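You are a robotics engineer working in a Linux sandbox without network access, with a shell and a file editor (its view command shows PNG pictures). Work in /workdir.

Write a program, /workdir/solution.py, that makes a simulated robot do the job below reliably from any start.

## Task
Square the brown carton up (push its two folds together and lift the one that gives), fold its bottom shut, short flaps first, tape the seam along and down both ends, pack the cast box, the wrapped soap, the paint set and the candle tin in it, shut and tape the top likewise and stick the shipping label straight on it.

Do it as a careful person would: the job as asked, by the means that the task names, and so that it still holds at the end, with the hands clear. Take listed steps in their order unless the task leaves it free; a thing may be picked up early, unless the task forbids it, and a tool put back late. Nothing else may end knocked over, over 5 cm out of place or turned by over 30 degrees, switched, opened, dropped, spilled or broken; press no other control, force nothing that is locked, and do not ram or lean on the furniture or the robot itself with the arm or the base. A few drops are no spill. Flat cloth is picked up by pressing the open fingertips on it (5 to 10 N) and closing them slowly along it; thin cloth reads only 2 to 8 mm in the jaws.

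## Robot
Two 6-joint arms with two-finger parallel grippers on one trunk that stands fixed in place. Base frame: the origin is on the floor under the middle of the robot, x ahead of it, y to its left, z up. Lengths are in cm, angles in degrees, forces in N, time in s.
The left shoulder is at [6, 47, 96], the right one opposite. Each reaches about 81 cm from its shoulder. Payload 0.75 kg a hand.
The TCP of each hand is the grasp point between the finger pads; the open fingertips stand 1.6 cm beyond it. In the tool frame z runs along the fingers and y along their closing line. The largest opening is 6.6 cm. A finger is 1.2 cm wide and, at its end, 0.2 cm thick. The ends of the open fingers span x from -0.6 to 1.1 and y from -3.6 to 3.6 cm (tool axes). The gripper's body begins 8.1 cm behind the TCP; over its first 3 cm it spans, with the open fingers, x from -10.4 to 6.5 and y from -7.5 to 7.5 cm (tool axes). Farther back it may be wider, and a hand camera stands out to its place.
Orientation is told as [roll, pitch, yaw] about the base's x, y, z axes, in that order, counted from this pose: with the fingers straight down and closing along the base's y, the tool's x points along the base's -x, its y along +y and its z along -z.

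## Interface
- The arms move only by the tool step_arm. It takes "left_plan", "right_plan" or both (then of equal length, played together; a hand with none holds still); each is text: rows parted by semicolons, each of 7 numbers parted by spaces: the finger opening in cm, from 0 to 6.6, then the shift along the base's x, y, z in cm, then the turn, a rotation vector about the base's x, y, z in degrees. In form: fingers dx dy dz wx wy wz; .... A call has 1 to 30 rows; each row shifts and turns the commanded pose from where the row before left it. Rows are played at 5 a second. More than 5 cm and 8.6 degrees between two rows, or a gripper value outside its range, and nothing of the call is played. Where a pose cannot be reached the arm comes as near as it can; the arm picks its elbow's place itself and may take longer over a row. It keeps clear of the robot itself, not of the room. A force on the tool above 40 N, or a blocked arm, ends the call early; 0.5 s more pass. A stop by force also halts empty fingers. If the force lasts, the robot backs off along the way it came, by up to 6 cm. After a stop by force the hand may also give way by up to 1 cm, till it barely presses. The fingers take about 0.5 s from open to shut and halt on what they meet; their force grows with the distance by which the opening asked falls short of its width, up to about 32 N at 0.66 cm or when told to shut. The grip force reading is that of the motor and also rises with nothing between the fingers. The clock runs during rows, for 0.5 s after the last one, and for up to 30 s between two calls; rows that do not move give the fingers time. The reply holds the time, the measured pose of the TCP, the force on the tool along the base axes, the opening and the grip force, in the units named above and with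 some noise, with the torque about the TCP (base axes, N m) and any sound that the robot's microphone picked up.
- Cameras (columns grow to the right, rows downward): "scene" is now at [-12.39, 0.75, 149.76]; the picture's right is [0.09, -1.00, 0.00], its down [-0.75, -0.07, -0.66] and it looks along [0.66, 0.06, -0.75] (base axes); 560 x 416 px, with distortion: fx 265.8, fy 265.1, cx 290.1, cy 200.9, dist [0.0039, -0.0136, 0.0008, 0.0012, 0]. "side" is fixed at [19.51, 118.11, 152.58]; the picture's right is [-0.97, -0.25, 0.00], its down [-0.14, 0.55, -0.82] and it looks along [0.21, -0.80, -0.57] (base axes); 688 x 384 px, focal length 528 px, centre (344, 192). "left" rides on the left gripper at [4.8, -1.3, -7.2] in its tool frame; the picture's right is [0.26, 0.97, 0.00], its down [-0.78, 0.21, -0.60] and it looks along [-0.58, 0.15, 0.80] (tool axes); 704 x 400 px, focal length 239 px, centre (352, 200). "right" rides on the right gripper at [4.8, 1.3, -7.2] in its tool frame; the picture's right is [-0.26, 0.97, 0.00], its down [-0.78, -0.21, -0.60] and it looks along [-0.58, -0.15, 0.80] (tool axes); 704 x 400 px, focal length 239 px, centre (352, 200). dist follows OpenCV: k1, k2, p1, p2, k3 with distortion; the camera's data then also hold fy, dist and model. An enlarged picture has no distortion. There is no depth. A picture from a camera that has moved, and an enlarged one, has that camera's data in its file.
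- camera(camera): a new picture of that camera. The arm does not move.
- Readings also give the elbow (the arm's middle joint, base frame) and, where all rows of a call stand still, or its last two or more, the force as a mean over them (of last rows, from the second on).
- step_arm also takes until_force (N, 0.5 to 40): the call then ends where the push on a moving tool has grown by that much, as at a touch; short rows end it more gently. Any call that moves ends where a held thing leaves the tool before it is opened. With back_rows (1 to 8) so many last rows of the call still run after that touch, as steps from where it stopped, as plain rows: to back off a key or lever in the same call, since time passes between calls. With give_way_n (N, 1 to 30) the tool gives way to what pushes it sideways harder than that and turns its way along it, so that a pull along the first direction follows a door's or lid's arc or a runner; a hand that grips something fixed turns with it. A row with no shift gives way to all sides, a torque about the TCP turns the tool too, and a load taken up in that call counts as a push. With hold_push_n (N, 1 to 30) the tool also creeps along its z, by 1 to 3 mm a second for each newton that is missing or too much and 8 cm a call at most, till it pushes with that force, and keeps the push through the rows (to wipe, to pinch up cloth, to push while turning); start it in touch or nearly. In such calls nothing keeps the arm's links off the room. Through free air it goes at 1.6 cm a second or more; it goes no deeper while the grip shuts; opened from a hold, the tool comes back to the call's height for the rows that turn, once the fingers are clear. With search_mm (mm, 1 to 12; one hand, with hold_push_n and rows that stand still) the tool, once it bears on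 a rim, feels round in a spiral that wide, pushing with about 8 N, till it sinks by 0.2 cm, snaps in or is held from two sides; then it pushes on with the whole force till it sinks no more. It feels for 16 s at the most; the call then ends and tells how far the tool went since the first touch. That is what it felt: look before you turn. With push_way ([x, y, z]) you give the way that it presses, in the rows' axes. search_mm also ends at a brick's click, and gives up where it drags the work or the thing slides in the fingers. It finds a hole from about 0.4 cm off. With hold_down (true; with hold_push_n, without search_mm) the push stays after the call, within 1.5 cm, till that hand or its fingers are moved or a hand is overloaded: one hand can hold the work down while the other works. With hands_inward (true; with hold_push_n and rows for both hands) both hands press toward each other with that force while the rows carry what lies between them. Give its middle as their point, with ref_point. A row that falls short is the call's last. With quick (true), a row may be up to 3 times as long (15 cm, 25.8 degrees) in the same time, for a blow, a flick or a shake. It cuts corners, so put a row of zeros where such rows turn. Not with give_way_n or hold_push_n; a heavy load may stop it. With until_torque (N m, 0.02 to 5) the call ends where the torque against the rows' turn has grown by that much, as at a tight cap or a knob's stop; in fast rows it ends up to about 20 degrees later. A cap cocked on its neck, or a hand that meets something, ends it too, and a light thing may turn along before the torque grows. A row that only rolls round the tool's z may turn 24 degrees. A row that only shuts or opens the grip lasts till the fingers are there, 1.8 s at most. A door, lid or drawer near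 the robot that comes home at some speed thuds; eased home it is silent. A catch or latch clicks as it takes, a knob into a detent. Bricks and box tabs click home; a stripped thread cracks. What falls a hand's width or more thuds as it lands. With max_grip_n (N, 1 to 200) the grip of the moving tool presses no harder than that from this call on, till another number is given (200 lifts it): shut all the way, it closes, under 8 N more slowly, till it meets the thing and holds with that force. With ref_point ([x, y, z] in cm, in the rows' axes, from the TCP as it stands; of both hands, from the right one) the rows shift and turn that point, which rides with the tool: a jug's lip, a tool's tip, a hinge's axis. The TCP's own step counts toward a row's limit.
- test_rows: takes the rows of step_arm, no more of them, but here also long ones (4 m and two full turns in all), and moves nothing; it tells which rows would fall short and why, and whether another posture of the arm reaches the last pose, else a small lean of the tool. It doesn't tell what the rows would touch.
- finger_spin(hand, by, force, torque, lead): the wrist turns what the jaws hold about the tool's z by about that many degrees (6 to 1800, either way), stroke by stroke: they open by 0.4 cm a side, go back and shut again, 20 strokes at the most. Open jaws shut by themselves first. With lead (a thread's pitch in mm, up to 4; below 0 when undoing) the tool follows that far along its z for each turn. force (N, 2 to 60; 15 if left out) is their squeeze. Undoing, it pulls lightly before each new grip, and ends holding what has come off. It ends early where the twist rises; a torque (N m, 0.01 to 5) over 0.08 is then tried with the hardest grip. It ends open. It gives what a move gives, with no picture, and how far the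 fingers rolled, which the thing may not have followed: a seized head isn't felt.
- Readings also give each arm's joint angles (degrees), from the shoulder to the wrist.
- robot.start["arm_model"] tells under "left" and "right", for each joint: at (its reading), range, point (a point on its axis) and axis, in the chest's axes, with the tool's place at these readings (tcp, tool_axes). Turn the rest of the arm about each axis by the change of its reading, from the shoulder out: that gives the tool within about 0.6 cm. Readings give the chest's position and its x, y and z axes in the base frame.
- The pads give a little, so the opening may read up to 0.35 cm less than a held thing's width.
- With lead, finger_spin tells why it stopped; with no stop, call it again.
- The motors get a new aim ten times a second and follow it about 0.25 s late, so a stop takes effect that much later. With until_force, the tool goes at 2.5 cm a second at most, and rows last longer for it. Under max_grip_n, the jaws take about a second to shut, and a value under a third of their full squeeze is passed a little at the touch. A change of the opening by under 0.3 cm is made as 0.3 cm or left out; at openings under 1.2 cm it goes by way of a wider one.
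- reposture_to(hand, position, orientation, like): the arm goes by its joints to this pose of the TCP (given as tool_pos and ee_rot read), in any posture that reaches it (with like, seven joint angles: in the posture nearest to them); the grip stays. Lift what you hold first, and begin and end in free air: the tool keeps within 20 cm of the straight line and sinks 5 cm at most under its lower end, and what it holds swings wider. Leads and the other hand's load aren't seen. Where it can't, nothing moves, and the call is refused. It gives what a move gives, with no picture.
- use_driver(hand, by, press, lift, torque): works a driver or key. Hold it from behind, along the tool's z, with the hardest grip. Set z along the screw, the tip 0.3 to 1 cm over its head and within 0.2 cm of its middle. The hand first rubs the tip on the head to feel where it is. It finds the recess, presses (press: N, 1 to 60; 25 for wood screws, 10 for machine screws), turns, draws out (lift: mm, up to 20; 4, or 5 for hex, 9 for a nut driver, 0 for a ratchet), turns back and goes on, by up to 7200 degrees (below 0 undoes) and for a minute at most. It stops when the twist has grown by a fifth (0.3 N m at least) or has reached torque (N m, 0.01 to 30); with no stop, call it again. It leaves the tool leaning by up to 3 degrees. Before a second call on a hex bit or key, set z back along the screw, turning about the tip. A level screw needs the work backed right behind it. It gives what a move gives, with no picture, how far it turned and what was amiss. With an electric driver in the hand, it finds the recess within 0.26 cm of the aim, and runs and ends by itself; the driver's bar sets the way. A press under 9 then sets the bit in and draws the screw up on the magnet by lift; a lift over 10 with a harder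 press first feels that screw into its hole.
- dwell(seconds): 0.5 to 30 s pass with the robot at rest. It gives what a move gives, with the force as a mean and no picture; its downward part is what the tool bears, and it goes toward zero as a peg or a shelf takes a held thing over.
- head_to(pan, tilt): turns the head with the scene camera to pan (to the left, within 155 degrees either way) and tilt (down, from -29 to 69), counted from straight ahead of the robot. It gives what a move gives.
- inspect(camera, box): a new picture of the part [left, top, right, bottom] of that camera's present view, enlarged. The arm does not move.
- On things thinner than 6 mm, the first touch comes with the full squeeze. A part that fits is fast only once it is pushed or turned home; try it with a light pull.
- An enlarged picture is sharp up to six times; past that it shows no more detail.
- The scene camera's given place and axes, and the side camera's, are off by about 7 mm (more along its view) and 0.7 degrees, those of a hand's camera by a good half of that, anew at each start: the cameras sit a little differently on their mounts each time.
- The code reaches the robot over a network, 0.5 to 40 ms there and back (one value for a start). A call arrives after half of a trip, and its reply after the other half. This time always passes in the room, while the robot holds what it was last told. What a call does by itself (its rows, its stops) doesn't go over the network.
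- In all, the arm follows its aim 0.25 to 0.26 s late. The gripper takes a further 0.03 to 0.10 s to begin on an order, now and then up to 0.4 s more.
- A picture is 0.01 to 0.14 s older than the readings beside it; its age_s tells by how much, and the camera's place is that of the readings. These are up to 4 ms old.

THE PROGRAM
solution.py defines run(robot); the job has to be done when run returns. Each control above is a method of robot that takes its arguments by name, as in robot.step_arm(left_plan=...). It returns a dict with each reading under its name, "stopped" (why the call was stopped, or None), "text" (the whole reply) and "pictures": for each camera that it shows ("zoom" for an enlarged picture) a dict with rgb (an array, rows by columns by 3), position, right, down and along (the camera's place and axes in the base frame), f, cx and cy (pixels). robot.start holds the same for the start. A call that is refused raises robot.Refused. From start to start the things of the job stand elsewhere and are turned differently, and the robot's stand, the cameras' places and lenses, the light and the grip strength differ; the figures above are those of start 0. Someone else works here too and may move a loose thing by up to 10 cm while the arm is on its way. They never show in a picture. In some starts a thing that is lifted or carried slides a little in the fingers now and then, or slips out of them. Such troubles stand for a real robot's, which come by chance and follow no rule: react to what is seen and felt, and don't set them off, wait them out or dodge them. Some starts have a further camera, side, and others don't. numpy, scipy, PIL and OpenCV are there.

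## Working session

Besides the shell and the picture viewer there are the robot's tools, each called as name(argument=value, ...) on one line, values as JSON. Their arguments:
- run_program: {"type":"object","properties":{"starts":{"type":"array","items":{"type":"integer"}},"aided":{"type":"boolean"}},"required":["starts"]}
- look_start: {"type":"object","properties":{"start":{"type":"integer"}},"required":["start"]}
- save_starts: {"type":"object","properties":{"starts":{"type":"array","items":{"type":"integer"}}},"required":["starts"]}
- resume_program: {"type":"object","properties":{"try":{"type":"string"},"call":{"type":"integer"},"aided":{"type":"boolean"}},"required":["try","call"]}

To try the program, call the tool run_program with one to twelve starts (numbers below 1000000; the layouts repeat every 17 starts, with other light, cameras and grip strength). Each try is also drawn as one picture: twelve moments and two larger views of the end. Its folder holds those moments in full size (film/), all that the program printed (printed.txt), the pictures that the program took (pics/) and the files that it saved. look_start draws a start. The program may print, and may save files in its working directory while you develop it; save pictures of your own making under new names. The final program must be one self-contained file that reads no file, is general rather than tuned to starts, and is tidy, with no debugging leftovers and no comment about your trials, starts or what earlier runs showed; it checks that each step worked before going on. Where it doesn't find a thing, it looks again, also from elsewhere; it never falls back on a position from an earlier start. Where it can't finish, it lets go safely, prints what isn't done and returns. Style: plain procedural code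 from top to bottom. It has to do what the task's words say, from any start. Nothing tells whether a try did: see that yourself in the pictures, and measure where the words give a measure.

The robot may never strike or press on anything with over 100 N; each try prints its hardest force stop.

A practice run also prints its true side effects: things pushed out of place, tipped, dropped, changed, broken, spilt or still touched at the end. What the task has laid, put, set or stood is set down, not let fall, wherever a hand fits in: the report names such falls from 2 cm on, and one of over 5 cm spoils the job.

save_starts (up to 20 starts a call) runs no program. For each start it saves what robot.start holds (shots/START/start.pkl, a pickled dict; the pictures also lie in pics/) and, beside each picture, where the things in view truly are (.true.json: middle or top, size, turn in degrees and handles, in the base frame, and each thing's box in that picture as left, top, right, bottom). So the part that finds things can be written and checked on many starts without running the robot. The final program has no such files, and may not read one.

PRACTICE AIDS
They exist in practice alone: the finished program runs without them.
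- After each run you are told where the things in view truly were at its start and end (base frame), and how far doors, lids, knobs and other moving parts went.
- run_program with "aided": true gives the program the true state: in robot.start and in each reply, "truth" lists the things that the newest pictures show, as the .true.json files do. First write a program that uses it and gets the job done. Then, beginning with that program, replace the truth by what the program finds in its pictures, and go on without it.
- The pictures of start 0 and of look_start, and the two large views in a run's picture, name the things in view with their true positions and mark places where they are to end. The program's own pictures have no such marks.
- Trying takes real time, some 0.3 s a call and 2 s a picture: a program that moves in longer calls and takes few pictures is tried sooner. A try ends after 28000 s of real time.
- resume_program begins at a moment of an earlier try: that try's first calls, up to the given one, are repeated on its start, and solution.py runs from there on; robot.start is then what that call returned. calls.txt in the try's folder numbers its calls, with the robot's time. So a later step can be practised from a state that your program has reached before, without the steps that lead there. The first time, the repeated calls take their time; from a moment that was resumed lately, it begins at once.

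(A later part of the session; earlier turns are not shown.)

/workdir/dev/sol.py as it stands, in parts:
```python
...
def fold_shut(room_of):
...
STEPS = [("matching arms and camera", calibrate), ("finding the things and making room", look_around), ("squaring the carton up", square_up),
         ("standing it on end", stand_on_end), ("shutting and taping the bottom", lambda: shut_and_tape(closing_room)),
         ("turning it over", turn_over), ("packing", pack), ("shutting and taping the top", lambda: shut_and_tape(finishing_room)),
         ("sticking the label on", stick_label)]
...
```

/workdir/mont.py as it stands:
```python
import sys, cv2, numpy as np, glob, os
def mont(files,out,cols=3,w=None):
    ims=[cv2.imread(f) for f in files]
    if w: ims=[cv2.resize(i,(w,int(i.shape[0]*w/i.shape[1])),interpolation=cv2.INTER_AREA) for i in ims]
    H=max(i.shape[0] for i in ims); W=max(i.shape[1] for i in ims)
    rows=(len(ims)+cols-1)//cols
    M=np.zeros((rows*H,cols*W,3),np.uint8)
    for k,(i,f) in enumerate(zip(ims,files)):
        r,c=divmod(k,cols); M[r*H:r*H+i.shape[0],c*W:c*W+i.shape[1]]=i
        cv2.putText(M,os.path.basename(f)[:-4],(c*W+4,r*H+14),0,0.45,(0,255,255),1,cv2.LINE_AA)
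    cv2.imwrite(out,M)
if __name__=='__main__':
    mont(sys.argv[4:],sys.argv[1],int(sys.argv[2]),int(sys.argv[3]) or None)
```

```bash
cd /workdir && ls runs/097_start357/pics/*.png | sed 's/.*\///' | tail -n +22 | tr '\n' ' '; echo; python3 mont.py v/a.png 6 260 $(ls runs/097_start357/pics/*zoom.png | tail -n +20 | head -30); ls runs/097_start360/pics/*.png | sed 's/.*\///' | tail -n +18 | head -40 | tr '\n' ' '; python3 mont.py v/b.png 6 260 $(ls runs/097_start360/pics/*zoom.png | tail -n +15 | head -24); sed -n 84,175p runs/097_start357/calls.txt | awk '{printf "%s:%s:%s ", $1,$2,substr($4,1,4)}'
```

```text
033_zoom.png 034_zoom.png 035_zoom.png 036_zoom.png 049_zoom.png 056_zoom.png 079_zoom.png 092_zoom.png 095_zoom.png 096_zoom.png 099_zoom.png 109_zoom.png 110_zoom.png 112_zoom.png 124_zoom.png 127_zoom.png 128_zoom.png 137_zoom.png 138_zoom.png 139_zoom.png 143_zoom.png 151_zoom.png 152_zoom.png 153_zoom.png 156_zoom.png 164_zoom.png 165_zoom.png 166_zoom.png 170_zoom.png 177_zoom.png 178_zoom.png 179_zoom.png 182_zoom.png 187_zoom.png 188_zoom.png 192_zoom.png 200_zoom.png 201_zoom.png 202_zoom.png 205_zoom.png 213_zoom.png 214_zoom.png 215_zoom.png 218_zoom.png 226_zoom.png 227_zoom.png 228_zoom.png 230_zoom.png 236_zoom.png 237_zoom.png 240_zoom.png 248_zoom.png 249_zoom.png 250_zoom.png 253_zoom.png 261_zoom.png 262_zoom.png 263_zoom.png 266_zoom.png 273_zoom.png 274_zoom.png 275_zoom.png 278_zoom.png 283_zoom.png 284_zoom.png 
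025_zoom.png 026_zoom.png 029_zoom.png 030_zoom.png 033_zoom.png 034_zoom.png 035_zoom.png 036_zoom.png 046_zoom.png 059_zoom.png 065_zoom.png 077_zoom.png 082_zoom.png 094_zoom.png 099_zoom.png 1000_scene.png 1001_zoom.png 1003_scene.png 1004_zoom.png 1005_zoom.png 1007_zoom.png 1009_zoom.png 1011_scene.png 1012_zoom.png 1014_scene.png 111_zoom.png 115_zoom.png 129_zoom.png 133_zoom.png 144_zoom.png 150_zoom.png 170_zoom.png 183_zoom.png 185_zoom.png 186_zoom.png 187_zoom.png 188_zoom.png 190_zoom.png 192_zoom.png 194_scene.png 84:178.2:step 85:183.2:step 86:183.2:insp 87:183.5:insp 88:191.6:step 89:191.6:insp 90:194.6:step 91:198.2:step 92:199.7:step 93:201.5:step 94:203.9:step 95:207.4:dwel 96:209.2:step 97:211.1:step 98:214.4:step 99:214.4:insp 100:219.1:step 101:219.1:insp 102:219.4:insp 103:224.2:step 104:225.5:step 105:226.8:step 106:228.2:step 107:233.2:step 108:234.6:step 109:239.6:step 110:239.6:insp 111:240.3:insp 112:241.1:insp 113:246.6:step 114:249.9:step 115:249.9:insp 116:251.7:step 117:254.2:step 118:256.7:step 119:257.9:step 120:259.2:step 121:262.7:step 122:262.7:insp 123:263.0:insp 124:263.4:insp 125:268.5:step 126:271.8:step 127:271.8:insp 128:273.7:step 129:276.4:step 130:280.5:step 131:281.7:step 132:283.0:step 133:286.5:step 134:286.5:insp 135:286.9:insp 136:287.3:insp 137:292.7:step 138:296.0:step 139:296.0:insp 140:297.9:step 141:300.4:step 142:304.5:step 143:305.6:step 144:306.9:step 145:310.5:step 146:310.5:insp 147:310.8:insp 148:311.2:insp 149:316.8:step 150:316.8:insp 151:318.4:step 152:322.4:step 153:324.3:step 154:329.9:step 155:329.9:insp 156:330.5:insp 157:336.1:step 158:339.4:step 159:339.4:insp 160:341.1:step 161:343.6:step 162:347.8:step 163:348.9:step 164:350.3:step 165:353.8:step 166:353.8:insp 167:354.1:insp 168:354.5:insp 169:360.1:step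 170:363.5:step 171:363.5:insp 172:365.4:step 173:368.1:step 174:372.2:step 175:373.4:step 
```

View /workdir/v/a.png

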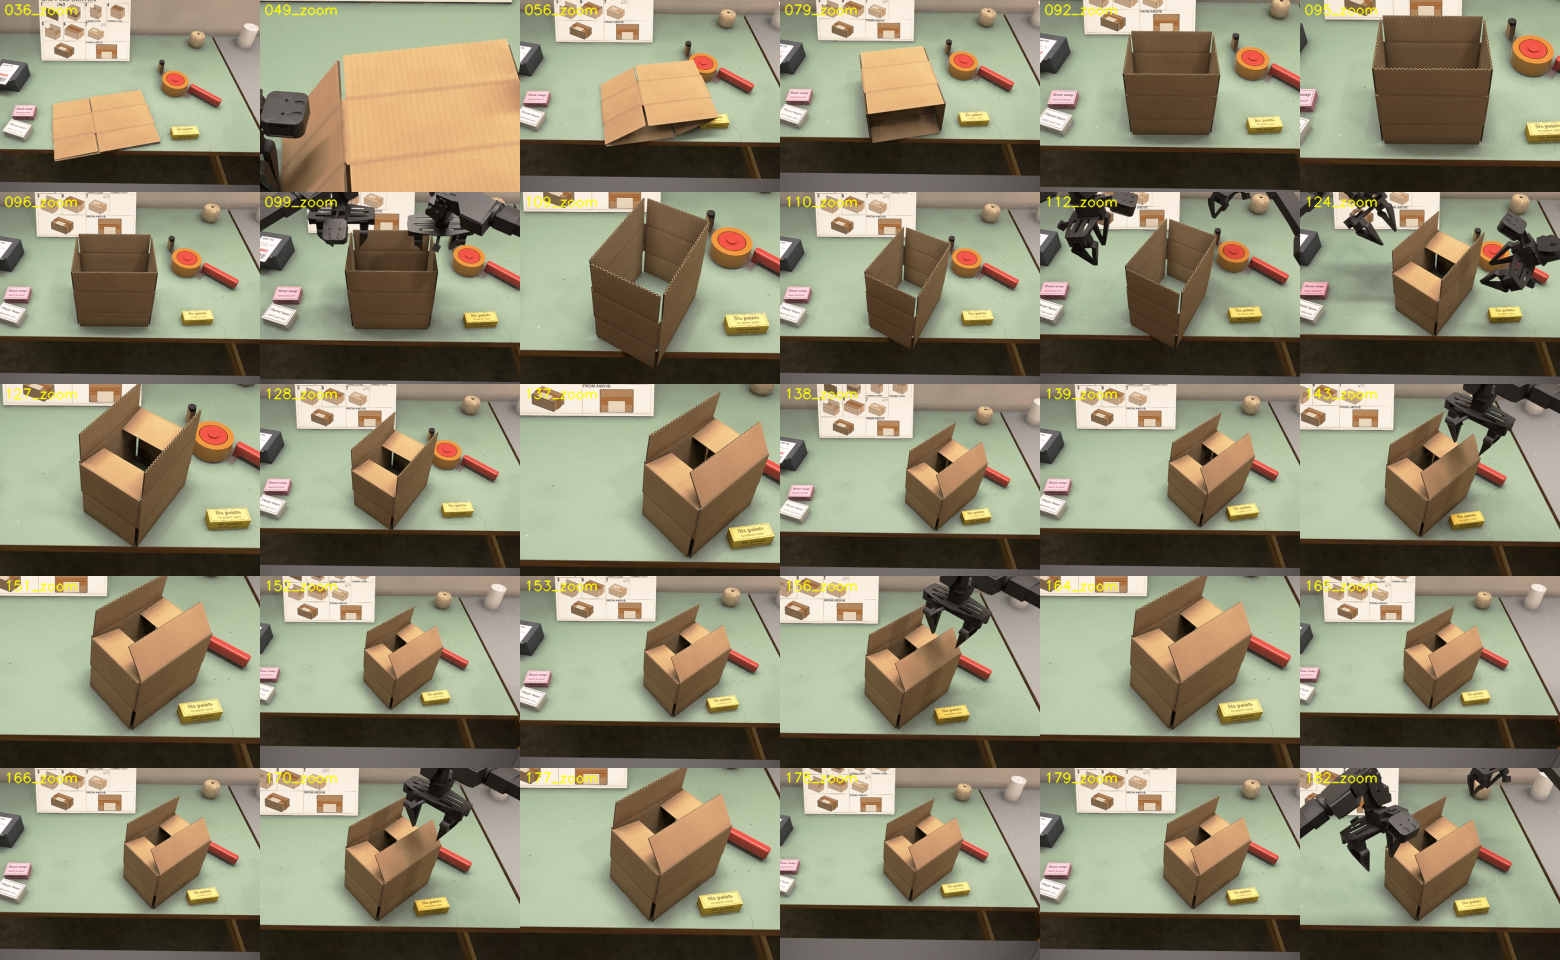

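View /workdir/v/b.png

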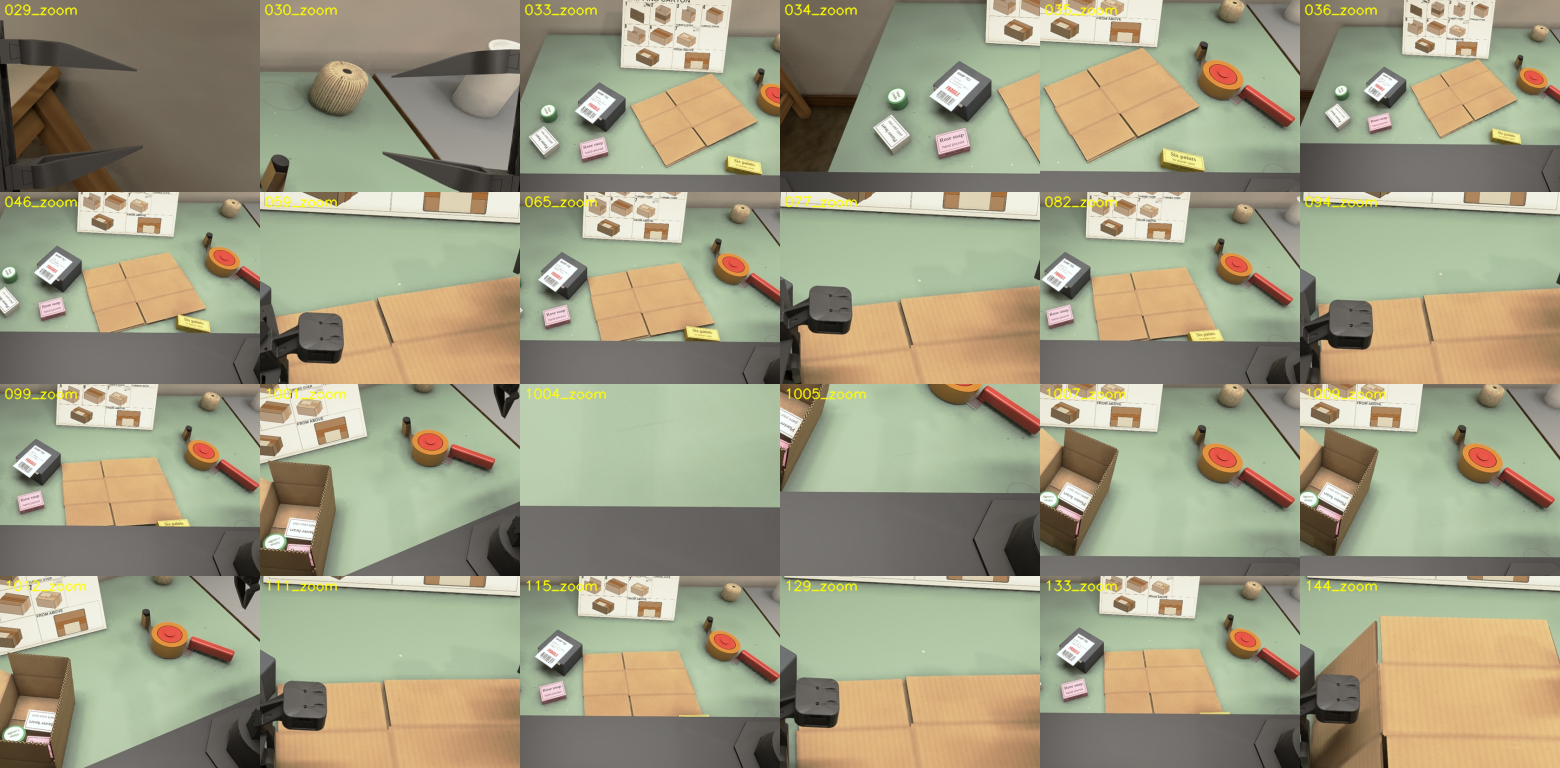

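```bash
cd /workdir && cat > dev/x_fold.py <<'EOF'

STEPS[4:] = [("fold", lambda: fold_shut(closing_room))]
EOF
./build -x dev/x_fold.py
```

```text
(no output)
```

run_program(starts=[357,360,1003,1006,1020,1023], aided=true)

```text
start 357: the program ran to its end; ended at 236 s after 107 calls; force stops 0; side effects: order carton back bottom is still touched; order carton front bottom is still touched; picture: runs/098_start357/film.png
truly, at the start (base frame, cm): brown carton middle [42.9, 10.0, 74.2], turned -78.0 degrees; cast box middle [39.6, 32.7, 75.5], turned -108.0 degrees; brown carton inside top [38.8, 9.1, 81.8], turned -78.0 degrees; wrapped soap middle [47.6, 32.6, 75.3], turned -90.0 degrees; paint set middle [39.2, -26.5, 75.6], turned -86.0 degrees; candle tin middle [38.5, 43.7, 75.8], turned -109.0 degrees; shipping label middle [62.8, 43.6, 81.5], turned -102.0 degrees; brown carton back bottom flap middle [37.5, -6.5, 75.1], turned to 0.0 degrees (shut 90.0, open 0.0); brown carton back wall middle [45.9, -4.7, 75.1], turned to 178.0 degrees (shut 90.0, open 0.0); brown carton front bottom flap middle [34.4, 8.2, 74.2], turned to 0.0 degrees (shut 90.0, open 0.0); brown carton left bottom flap middle [34.1, 11.7, 74.8], turned to 0.0 degrees (shut 90.0, open 0.0); brown carton left wall middle [42.2, 13.4, 74.8], turned to 2.0 degrees (shut 90.0, open 0.0); brown carton back top flap middle [54.4, -3.0, 75.1], turned to 0.0 degrees (shut 90.0, open 0.0); brown carton left top flap middle [50.3, 15.1, 74.8], turned to 0.0 degrees (shut 90.0, open 0.0); brown carton front top flap middle [51.3, 11.7, 74.2], turned to 0.0 degrees (shut 90.0, open 0.0); label feeder middle [65.3, 43.1, 77.7], turned -102.0 degrees
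truly, at the end (base frame, cm): brown carton middle [40.0, -11.0, 86.4], turned -27.0 degrees; cast box middle [39.6, 32.7, 75.5], turned -108.0 degrees; brown carton inside top [43.4, -4.1, 90.6], turned -27.0 degrees; wrapped soap middle [47.6, 32.6, 75.3], turned -90.0 degrees; paint set middle [39.2, -26.5, 75.6], turned -86.0 degrees; candle tin middle [38.5, 43.7, 75.8], turned -109.0 degrees; shipping label middle [62.8, 43.6, 81.5], turned -102.0 degrees; brown carton left bottom flap middle [37.0, -1.0, 90.2], turned to 100.0 degrees (shut 90.0, open 0.0); brown carton left wall middle [33.8, 0.8, 86.4], turned to 87.4 degrees (shut 90.0, open 0.0); brown carton front bottom flap middle [41.7, -7.6, 91.3], turned to 88.1 degrees (shut 90.0, open 0.0); brown carton back bottom flap middle [45.8, -1.0, 91.4], turned to 86.8 degrees (shut 90.0, open 0.0); brown carton right bottom flap middle [50.4, -7.5, 90.2], turned to 99.8 degrees (shut 90.0, open 0.0); brown carton back wall middle [47.5, 2.4, 86.4], turned to 92.6 degrees (shut 90.0, open 0.0); brown carton left top flap middle [33.8, 0.8, 78.1], turned to -0.0 degrees (shut 90.0, open 0.0); brown carton front top flap middle [40.0, -11.0, 77.8], turned to 0.2 degrees (shut 90.0, open 0.0); brown carton back top flap middle [47.5, 2.4, 77.8], turned to 1.3 degrees (shut 90.0, open 0.0)
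truly, parts that move: brown carton back bottom flap turns from 90 (shut) to 0 (open) degrees: 0 at the start, -1.5 to 86.8 on the way, 86.8 at the end; brown carton back wall turns from 90 (shut) to 0 (open) degrees: 178 at the start, 45 to 178 on the way, 92.6 at the end; brown carton front bottom flap turns from 90 (shut) to 0 (open) degrees: 0 at the start, -4.8 to 90.6 on the way, 88.1 at the end; brown carton left bottom flap turns from 90 (shut) to 0 (open) degrees: 0 at the start, 0 to 170.8 on the way, 100 at the end; brown carton left wall turns from 90 (shut) to 0 (open) degrees: 2 at the start, 2 to 135 on the way, 87.4 at the end; brown carton back top flap turns from 90 (shut) to 0 (open) degrees: 0 at the start, -0.1 to 2.6 on the way, 1.3 at the end; brown carton left top flap turns from 90 (shut) to 0 (open) degrees: 0 at the start, 0 to 0 on the way, -0 at the end; brown carton front top flap turns from 90 (shut) to 0 (open) degrees: 0 at the start, -1.1 to 1.5 on the way, 0.2 at the end

start 360: the program ran to its end; ended at 410 s after 165 calls; force stops 0; side effects: none; picture: runs/098_start360/film.png
truly, at the start (base frame, cm): brown carton middle [39.5, -15.3, 74.2], turned -64.0 degrees; cast box middle [30.8, 26.5, 75.5], turned 46.0 degrees; brown carton inside top [35.7, -17.2, 81.8], turned -64.0 degrees; wrapped soap middle [28.6, 10.8, 75.3], turned -73.0 degrees; paint set middle [23.4, -33.4, 75.6], turned -103.0 degrees; candle tin middle [41.3, 27.5, 75.8], turned -148.0 degrees; shipping label middle [40.7, 11.0, 81.5], turned -126.0 degrees; brown carton front bottom flap middle [31.7, -19.1, 74.2], turned to 0.0 degrees (shut 90.0, open 0.0); brown carton left bottom flap middle [30.5, -15.7, 74.8],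 turned to 0.0 degrees (shut 90.0, open 0.0); brown carton back bottom flap middle [38.2, -32.6, 75.1], turned to 0.0 degrees (shut 90.0, open 0.0); label feeder middle [42.8, 9.5, 77.7], turned -126.0 degrees; brown carton left wall middle [37.9, -12.2, 74.8], turned to 2.0 degrees (shut 90.0, open 0.0); brown carton back wall middle [46.0, -28.8, 75.1], turned to 178.0 degrees (shut 90.0, open 0.0); brown carton left top flap middle [45.4, -8.6, 74.8], turned to 0.0 degrees (shut 90.0, open 0.0); brown carton front top flap middle [47.2, -11.6, 74.2], turned to 0.0 degrees (shut 90.0, open 0.0); brown carton back top flap middle [53.7, -25.1, 75.1], turned to 0.0 degrees (shut 90.0, open 0.0)
truly, at the end (base frame, cm): brown carton middle [44.8, -20.1, 74.2], turned -85.0 degrees; cast box middle [30.8, 26.5, 75.5], turned 46.0 degrees; brown carton inside top [40.6, -20.5, 81.8], turned -85.0 degrees; wrapped soap middle [28.6, 10.8, 75.3], turned -73.0 degrees; paint set middle [23.4, -33.4, 75.6], turned -103.0 degrees; candle tin middle [41.3, 27.5, 75.8], turned -148.0 degrees; shipping label middle [40.7, 11.0, 81.5], turned -126.0 degrees; brown carton back bottom flap middle [37.5, -34.9, 79.8], turned to 0.0 degrees (shut 90.0, open 0.0); red tape gun middle [44.9, -55.3, 76.9], turned 32.0 degrees; brown carton right bottom flap middle [38.3, -38.9, 76.8], turned to -0.2 degrees (shut 90.0, open 0.0); brown carton back wall middle [46.1, -34.1, 79.8], turned to 159.7 degrees (shut 90.0, open 0.0); brown carton back top flap middle [54.7, -33.3, 79.8], turned to 0.0 degrees (shut 90.0, open 0.0); brown carton right top flap middle [54.7, -37.4, 76.8], turned to -0.2 degrees (shut 90.0, open 0.0)
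truly, parts that move: brown carton front bottom flap turns from 90 (shut) to 0 (open) degrees: 0 at the start, 0 to 0.1 on the way, 0.1 at the end; brown carton left bottom flap turns from 90 (shut) to 0 (open) degrees: 0 at the start, 0 to 0 on the way, 0 at the end; brown carton back bottom flap turns from 90 (shut) to 0 (open) degrees: 0 at the start, 0 to 0 on the way, 0 at the end; brown carton left wall turns from 90 (shut) to 0 (open) degrees: 2 at the start, 2 to 57.3 on the way, 20.3 at the end; brown carton back wall turns from 90 (shut) to 0 (open) degrees: 178 at the start, 122.8 to 178 on the way, 159.7 at the end; brown carton left top flap turns from 90 (shut) to 0 (open) degrees: 0 at the start, 0 to 0 on the way, 0 at the end; brown carton front top flap turns from 90 (shut) to 0 (open) degrees: 0 at the start, 0 to 0.2 on the way, 0.2 at the end; brown carton back top flap turns from 90 (shut) to 0 (open) degrees: 0 at the start, 0 to 0 on the way, 0 at the end

start 1003: the program ran to its end; ended at 244 s after 110 calls; force stops 0; side effects: order carton back bottom is still touched; order carton front bottom is still touched; picture: runs/098_start1003/film.png
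truly, at the start (base frame, cm): brown carton middle [42.9, 10.0, 74.2], turned -78.0 degrees; cast box middle [39.6, 32.8, 75.5], turned -108.0 degrees; brown carton inside top [38.8, 9.1, 81.8], turned -78.0 degrees; wrapped soap middle [47.6, 32.6, 75.3], turned -90.0 degrees; paint set middle [39.3, -26.5, 75.6], turned -86.0 degrees; candle tin middle [38.5, 43.7, 75.8], turned -109.0 degrees; shipping label middle [62.8, 43.6, 81.5], turned -102.0 degrees; brown carton back bottom flap middle [37.5, -6.5, 75.1], turned to 0.0 degrees (shut 90.0, open 0.0); brown carton back wall middle [45.9, -4.7, 75.1], turned to 178.0 degrees (shut 90.0, open 0.0); brown carton front bottom flap middle [34.4, 8.2, 74.2], turned to 0.0 degrees (shut 90.0, open 0.0); brown carton left bottom flap middle [34.1, 11.7, 74.8], turned to 0.0 degrees (shut 90.0, open 0.0); brown carton left wall middle [42.2, 13.4, 74.8], turned to 2.0 degrees (shut 90.0, open 0.0); brown carton back top flap middle [54.4, -3.0, 75.1], turned to 0.0 degrees (shut 90.0, open 0.0); brown carton left top flap middle [50.3, 15.1, 74.8], turned to 0.0 degrees (shut 90.0, open 0.0); brown carton front top flap middle [51.3, 11.7, 74.2], turned to 0.0 degrees (shut 90.0, open 0.0); label feeder middle [65.3, 43.1, 77.7], turned -102.0 degrees
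truly, at the end (base frame, cm): brown carton middle [40.7, -8.9, 86.4], turned -26.0 degrees; cast box middle [39.6, 32.8, 75.5], turned -108.0 degrees; brown carton inside top [44.1, -2.0, 90.6], turned -26.0 degrees; wrapped soap middle [47.6, 32.6, 75.3], turned -90.0 degrees; paint set middle [39.3, -26.5, 75.6], turned -86.0 degrees; candle tin middle [38.5, 43.7, 75.8], turned -109.0 degrees; shipping label middle [62.8, 43.6, 81.5], turned -102.0 degrees; brown carton left bottom flap middle [37.7, 1.0, 90.3], turned to 98.3 degrees (shut 90.0, open 0.0); brown carton left wall middle [34.4, 2.8, 86.4], turned to 87.5 degrees (shut 90.0, open 0.0); brown carton front bottom flap middle [42.4, -5.4, 91.3], turned to 88.8 degrees (shut 90.0, open 0.0); brown carton back bottom flap middle [46.4, 1.2, 91.4], turned to 86.8 degrees (shut 90.0, open 0.0); brown carton right bottom flap middle [51.1, -5.2, 90.2], turned to 99.8 degrees (shut 90.0, open 0.0); brown carton back wall middle [48.1, 4.6, 86.4], turned to 92.5 degrees (shut 90.0, open 0.0); brown carton left top flap middle [34.4, 2.8, 78.1], turned to -0.0 degrees (shut 90.0, open 0.0); brown carton front top flap middle [40.7, -8.9, 77.8], turned to 0.1 degrees (shut 90.0, open 0.0); brown carton back top flap middle [48.0, 4.5, 77.8], turned to 1.9 degrees (shut 90.0, open 0.0)
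truly, parts that move: brown carton back bottom flap turns from 90 (shut) to 0 (open) degrees: 0 at the start, -1.5 to 90.6 on the way, 86.8 at the end; brown carton back wall turns from 90 (shut) to 0 (open) degrees: 178 at the start, 45 to 178 on the way, 92.5 at the end; brown carton front bottom flap turns from 90 (shut) to 0 (open) degrees: 0 at the start, -4 to 90.5 on the way, 88.8 at the end; brown carton left bottom flap turns from 90 (shut) to 0 (open) degrees: 0 at the start, -0.8 to 166.8 on the way, 98.3 at the end; brown carton left wall turns from 90 (shut) to 0 (open) degrees: 2 at the start, 2 to 135 on the way, 87.5 at the end; brown carton back top flap turns from 90 (shut) to 0 (open) degrees: 0 at the start, 0 to 1.9 on the way, 1.9 at the end; brown carton left top flap turns from 90 (shut) to 0 (open) degrees: 0 at the start, 0 to 0 on the way, -0 at the end; brown carton front top flap turns from 90 (shut) to 0 (open) degrees: 0 at the start, 0 to 1.6 on the way, 0.1 at the end

start 1006: the program ran to its end; ended at 290 s after 116 calls; force stops 0; side effects: order carton back bottom is still touched; order carton front bottom is still touched; picture: runs/098_start1006/film.png
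truly, at the start (base frame, cm): brown carton middle [39.5, -15.3, 74.2], turned -64.0 degrees; cast box middle [30.8, 26.5, 75.5], turned 46.0 degrees; brown carton inside top [35.7, -17.2, 81.8], turned -64.0 degrees; wrapped soap middle [28.6, 10.8, 75.3], turned -73.0 degrees; paint set middle [23.4, -33.4, 75.6], turned -103.0 degrees; candle tin middle [41.3, 27.5, 75.8], turned -148.0 degrees; shipping label middle [40.7, 11.0, 81.5], turned -126.0 degrees; brown carton back wall middle [46.0, -28.8, 75.1], turned to 178.0 degrees (shut 90.0, open 0.0); brown carton left wall middle [37.9, -12.2, 74.8], turned to 2.0 degrees (shut 90.0, open 0.0); brown carton back bottom flap middle [38.2, -32.6, 75.1], turned to 0.0 degrees (shut 90.0, open 0.0); brown carton front bottom flap middle [31.7, -19.1, 74.2], turned to 0.0 degrees (shut 90.0, open 0.0); brown carton back top flap middle [53.7, -25.1, 75.1], turned to 0.0 degrees (shut 90.0, open 0.0); brown carton front top flap middle [47.2, -11.6, 74.2], turned to 0.0 degrees (shut 90.0, open 0.0); brown carton left bottom flap middle [30.5, -15.7, 74.8], turned to 0.0 degrees (shut 90.0, open 0.0); brown carton right wall middle [47.5, -32.0, 74.4], turned to 2.0 degrees (shut 90.0, open 0.0); brown carton left top flap middle [45.4, -8.6, 74.8], turned to 0.0 degrees (shut 90.0, open 0.0)
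truly, at the end (base frame, cm): brown carton middle [33.8, -15.7, 86.4], turned -24.0 degrees; cast box middle [30.8, 26.5, 75.5], turned 46.0 degrees; brown carton inside top [36.9, -8.7, 90.6], turned -24.0 degrees; wrapped soap middle [28.4, 11.2, 75.3], turned -74.0 degrees; paint set middle [23.0, -33.4, 75.6], turned -99.0 degrees; candle tin middle [41.3, 27.5, 75.8], turned -148.0 degrees; shipping label middle [40.7, 11.3, 81.5], turned -127.0 degrees; brown carton left bottom flap middle [30.2, -5.8, 89.9], turned to 103.4 degrees (shut 90.0, open 0.0); brown carton left wall middle [26.9, -4.2, 86.4], turned to 88.7 degrees (shut 90.0, open 0.0); brown carton front bottom flap middle [35.4, -12.2, 91.2], turned to 90.9 degrees (shut 90.0, open 0.0); brown carton back bottom flap middle [38.8, -5.3, 91.3], turned to 89.2 degrees (shut 90.0, open 0.0); brown carton right bottom flap middle [43.9, -11.7, 90.3], turned to 97.3 degrees (shut 90.0, open 0.0); brown carton back wall middle [40.4, -1.8, 86.4], turned to 91.3 degrees (shut 90.0, open 0.0); brown carton left top flap middle [27.3, -4.4, 78.2], turned to 7.1 degrees (shut 90.0, open 0.0); brown carton right wall middle [47.3, -13.3, 86.4], turned to 88.7 degrees (shut 90.0, open 0.0); brown carton front top flap middle [33.8, -15.6, 77.8], turned to 0.6 degrees (shut 90.0, open 0.0)
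truly, parts that move: brown carton back wall turns from 90 (shut) to 0 (open) degrees: 178 at the start, 45 to 178 on the way, 91.3 at the end; brown carton left wall turns from 90 (shut) to 0 (open) degrees: 2 at the start, 2 to 135 on the way, 88.7 at the end; brown carton back bottom flap turns from 90 (shut) to 0 (open) degrees: 0 at the start, 0 to 90.6 on the way, 89.2 at the end; brown carton front bottom flap turns from 90 (shut) to 0 (open) degrees: 0 at the start, 0 to 90.9 on the way, 90.9 at the end; brown carton back top flap turns from 90 (shut) to 0 (open) degrees: 0 at the start, -12.4 to 0.9 on the way, 0.5 at the end; brown carton front top flap turns from 90 (shut) to 0 (open) degrees: 0 at the start, 0 to 1.6 on the way, 0.6 at the end; brown carton left bottom flap turns from 90 (shut) to 0 (open) degrees: 0 at the start, -1.6 to 169 on the way, 103.4 at the end; brown carton right wall turns from 90 (shut) to 0 (open) degrees: 2 at the start, 2 to 135 on the way, 88.7 at the end

start 1020: the program ran to its end; ended at 237 s after 106 calls; force stops 0; side effects: order carton back bottom is still touched; order carton front bottom is still touched; picture: runs/098_start1020/film.png
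truly, at the start (base frame, cm): brown carton middle [42.9, 10.0, 74.2], turned -78.0 degrees; cast box middle [39.6, 32.7, 75.5], turned -108.0 degrees; brown carton inside top [38.8, 9.1, 81.8], turned -78.0 degrees; wrapped soap middle [47.6, 32.6, 75.3], turned -90.0 degrees; paint set middle [39.2, -26.5, 75.6], turned -86.0 degrees; candle tin middle [38.5, 43.7, 75.8], turned -109.0 degrees; shipping label middle [62.8, 43.6, 81.5], turned -102.0 degrees; brown carton front bottom flap middle [34.4, 8.2, 74.2], turned to 0.0 degrees (shut 90.0, open 0.0); brown carton back bottom flap middle [37.5, -6.5, 75.1], turned to 0.0 degrees (shut 90.0, open 0.0); brown carton left bottom flap middle [34.1, 11.7, 74.8], turned to 0.0 degrees (shut 90.0, open 0.0); brown carton back wall middle [45.9, -4.7, 75.1], turned to 178.0 degrees (shut 90.0, open 0.0); brown carton left wall middle [42.2, 13.4, 74.8], turned to 2.0 degrees (shut 90.0, open 0.0); brown carton front top flap middle [51.3, 11.7, 74.2], turned to 0.0 degrees (shut 90.0, open 0.0); brown carton back top flap middle [54.4, -3.0, 75.1], turned to 0.0 degrees (shut 90.0, open 0.0); brown carton left top flap middle [50.3, 15.1, 74.8], turned to 0.0 degrees (shut 90.0, open 0.0); label feeder middle [65.3, 43.1, 77.7], turned -102.0 degrees
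truly, at the end (base frame, cm): brown carton middle [37.8, -11.3, 86.3], turned -31.0 degrees; cast box middle [39.6, 32.7, 75.5], turned -108.0 degrees; brown carton inside top [41.7, -4.8, 90.5], turned -31.0 degrees; wrapped soap middle [47.6, 32.6, 75.3], turned -90.0 degrees; paint set middle [39.2, -26.5, 75.6], turned -86.0 degrees; candle tin middle [38.5, 43.7, 75.8], turned -109.0 degrees; shipping label middle [62.8, 43.6, 81.5], turned -102.0 degrees; brown carton left bottom flap middle [35.6, -1.2, 90.1], turned to 99.9 degrees (shut 90.0, open 0.0); brown carton left wall middle [32.5, 0.9, 86.3], turned to 87.4 degrees (shut 90.0, open 0.0); brown carton front bottom flap middle [39.7, -8.1, 91.1], turned to 90.6 degrees (shut 90.0, open 0.0); brown carton back bottom flap middle [44.3, -1.8, 91.1], turned to 90.6 degrees (shut 90.0, open 0.0); brown carton back wall middle [46.3, 1.5, 86.3], turned to 92.6 degrees (shut 90.0, open 0.0); brown carton right bottom flap middle [48.5, -8.6, 90.1], turned to 99.3 degrees (shut 90.0, open 0.0); brown carton left top flap middle [32.5, 0.9, 78.1], turned to -0.0 degrees (shut 90.0, open 0.0); brown carton right wall middle [51.6, -10.7, 86.3], turned to 87.4 degrees (shut 90.0, open 0.0); brown carton front top flap middle [38.2, -10.7, 77.7], turned to 10.7 degrees (shut 90.0, open 0.0)
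truly, parts that move: brown carton front bottom flap turns from 90 (shut) to 0 (open) degrees: 0 at the start, -1 to 90.6 on the way, 90.6 at the end; brown carton back bottom flap turns from 90 (shut) to 0 (open) degrees: 0 at the start, -0.3 to 90.6 on the way, 90.6 at the end; brown carton left bottom flap turns from 90 (shut) to 0 (open) degrees: 0 at the start, -0.6 to 172 on the way, 99.9 at the end; brown carton back wall turns from 90 (shut) to 0 (open) degrees: 178 at the start, 45 to 178 on the way, 92.6 at the end; brown carton left wall turns from 90 (shut) to 0 (open) degrees: 2 at the start, 2 to 135 on the way, 87.4 at the end; brown carton front top flap turns from 90 (shut) to 0 (open) degrees: 0 at the start, -1.7 to 12.9 on the way, 10.7 at the end; brown carton back top flap turns from 90 (shut) to 0 (open) degrees: 0 at the start, -0.1 to 3 on the way, 1 at the end; brown carton left top flap turns from 90 (shut) to 0 (open) degrees: 0 at the start, 0 to 0 on the way, -0 at the end

start 1023: the program ran to its end; ended at 285 s after 118 calls; force stops 1, the hardest at 40 N; side effects: order carton back bottom is still touched; order carton front bottom is still touched; picture: runs/098_start1023/film.png
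truly, at the start (base frame, cm): brown carton middle [39.5, -15.3, 74.2], turned -64.0 degrees; cast box middle [30.8, 26.5, 75.5], turned 46.0 degrees; brown carton inside top [35.7, -17.2, 81.8], turned -64.0 degrees; wrapped soap middle [28.6, 10.8, 75.3], turned -73.0 degrees; paint set middle [23.4, -33.4, 75.6], turned -103.0 degrees; candle tin middle [41.3, 27.5, 75.8], turned -148.0 degrees; shipping label middle [40.7, 11.0, 81.5], turned -126.0 degrees; brown carton back wall middle [46.0, -28.8, 75.1], turned to 178.0 degrees (shut 90.0, open 0.0); brown carton back bottom flap middle [38.2, -32.6, 75.1], turned to 0.0 degrees (shut 90.0, open 0.0); label feeder middle [42.8, 9.5, 77.7], turned -126.0 degrees; brown carton front bottom flap middle [31.7, -19.1, 74.2], turned to 0.0 degrees (shut 90.0, open 0.0); brown carton right bottom flap middle [40.1, -35.6, 74.4], turned to -0.0 degrees (shut 90.0, open 0.0); brown carton right wall middle [47.5, -32.0, 74.4], turned to 2.0 degrees (shut 90.0, open 0.0); brown carton left bottom flap middle [30.5, -15.7, 74.8], turned to 0.0 degrees (shut 90.0, open 0.0); brown carton left wall middle [37.9, -12.2, 74.8], turned to 2.0 degrees (shut 90.0, open 0.0); brown carton back top flap middle [53.7, -25.1, 75.1], turned to 0.0 degrees (shut 90.0, open 0.0)
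truly, at the end (base frame, cm): brown carton middle [32.7, -16.5, 86.4], turned -18.0 degrees; cast box middle [30.8, 26.5, 75.5], turned 46.0 degrees; brown carton inside top [35.1, -9.2, 90.6], turned -18.0 degrees; wrapped soap middle [28.6, 10.8, 75.3], turned -73.0 degrees; paint set middle [22.6, -35.9, 75.6], turned -112.0 degrees; candle tin middle [41.3, 27.5, 75.8], turned -148.0 degrees; shipping label middle [40.7, 11.0, 81.5], turned -126.0 degrees; brown carton left bottom flap middle [28.0, -6.8, 90.3], turned to 98.0 degrees (shut 90.0, open 0.0); brown carton left wall middle [24.4, -5.7, 86.4], turned to 90.5 degrees (shut 90.0, open 0.0); brown carton front bottom flap middle [33.9, -12.9, 91.1], turned to 90.9 degrees (shut 90.0, open 0.0); brown carton back bottom flap middle [36.1, -5.4, 91.3], turned to 89.3 degrees (shut 90.0, open 0.0); brown carton back wall middle [37.3, -1.8, 86.4], turned to 89.5 degrees (shut 90.0, open 0.0); brown carton right bottom flap middle [42.1, -11.5, 90.1], turned to 100.8 degrees (shut 90.0, open 0.0); brown carton left top flap middle [24.5, -5.7, 78.2], turned to 2.0 degrees (shut 90.0, open 0.0); brown carton right wall middle [45.7, -12.6, 86.4], turned to 90.5 degrees (shut 90.0, open 0.0); brown carton back top flap middle [37.3, -1.9, 77.8], turned to 1.3 degrees (shut 90.0, open 0.0)
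truly, parts that move: brown carton back wall turns from 90 (shut) to 0 (open) degrees: 178 at the start, 45 to 178 on the way, 89.5 at the end; brown carton back bottom flap turns from 90 (shut) to 0 (open) degrees: 0 at the start, 0 to 90.7 on the way, 89.3 at the end; brown carton front bottom flap turns from 90 (shut) to 0 (open) degrees: 0 at the start, -0.3 to 90.9 on the way, 90.9 at the end; brown carton right bottom flap turns from 90 (shut) to 0 (open) degrees: -0 at the start, -0.9 to 166 on the way, 100.8 at the end; brown carton right wall turns from 90 (shut) to 0 (open) degrees: 2 at the start, 2 to 135 on the way, 90.5 at the end; brown carton left bottom flap turns from 90 (shut) to 0 (open) degrees: 0 at the start, 0 to 167.5 on the way, 98 at the end; brown carton left wall turns from 90 (shut) to 0 (open) degrees: 2 at the start, 2 to 135 on the way, 90.5 at the end; brown carton back top flap turns from 90 (shut) to 0 (open) degrees: 0 at the start, -6.2 to 1.3 on the way, 1.3 at the end
```

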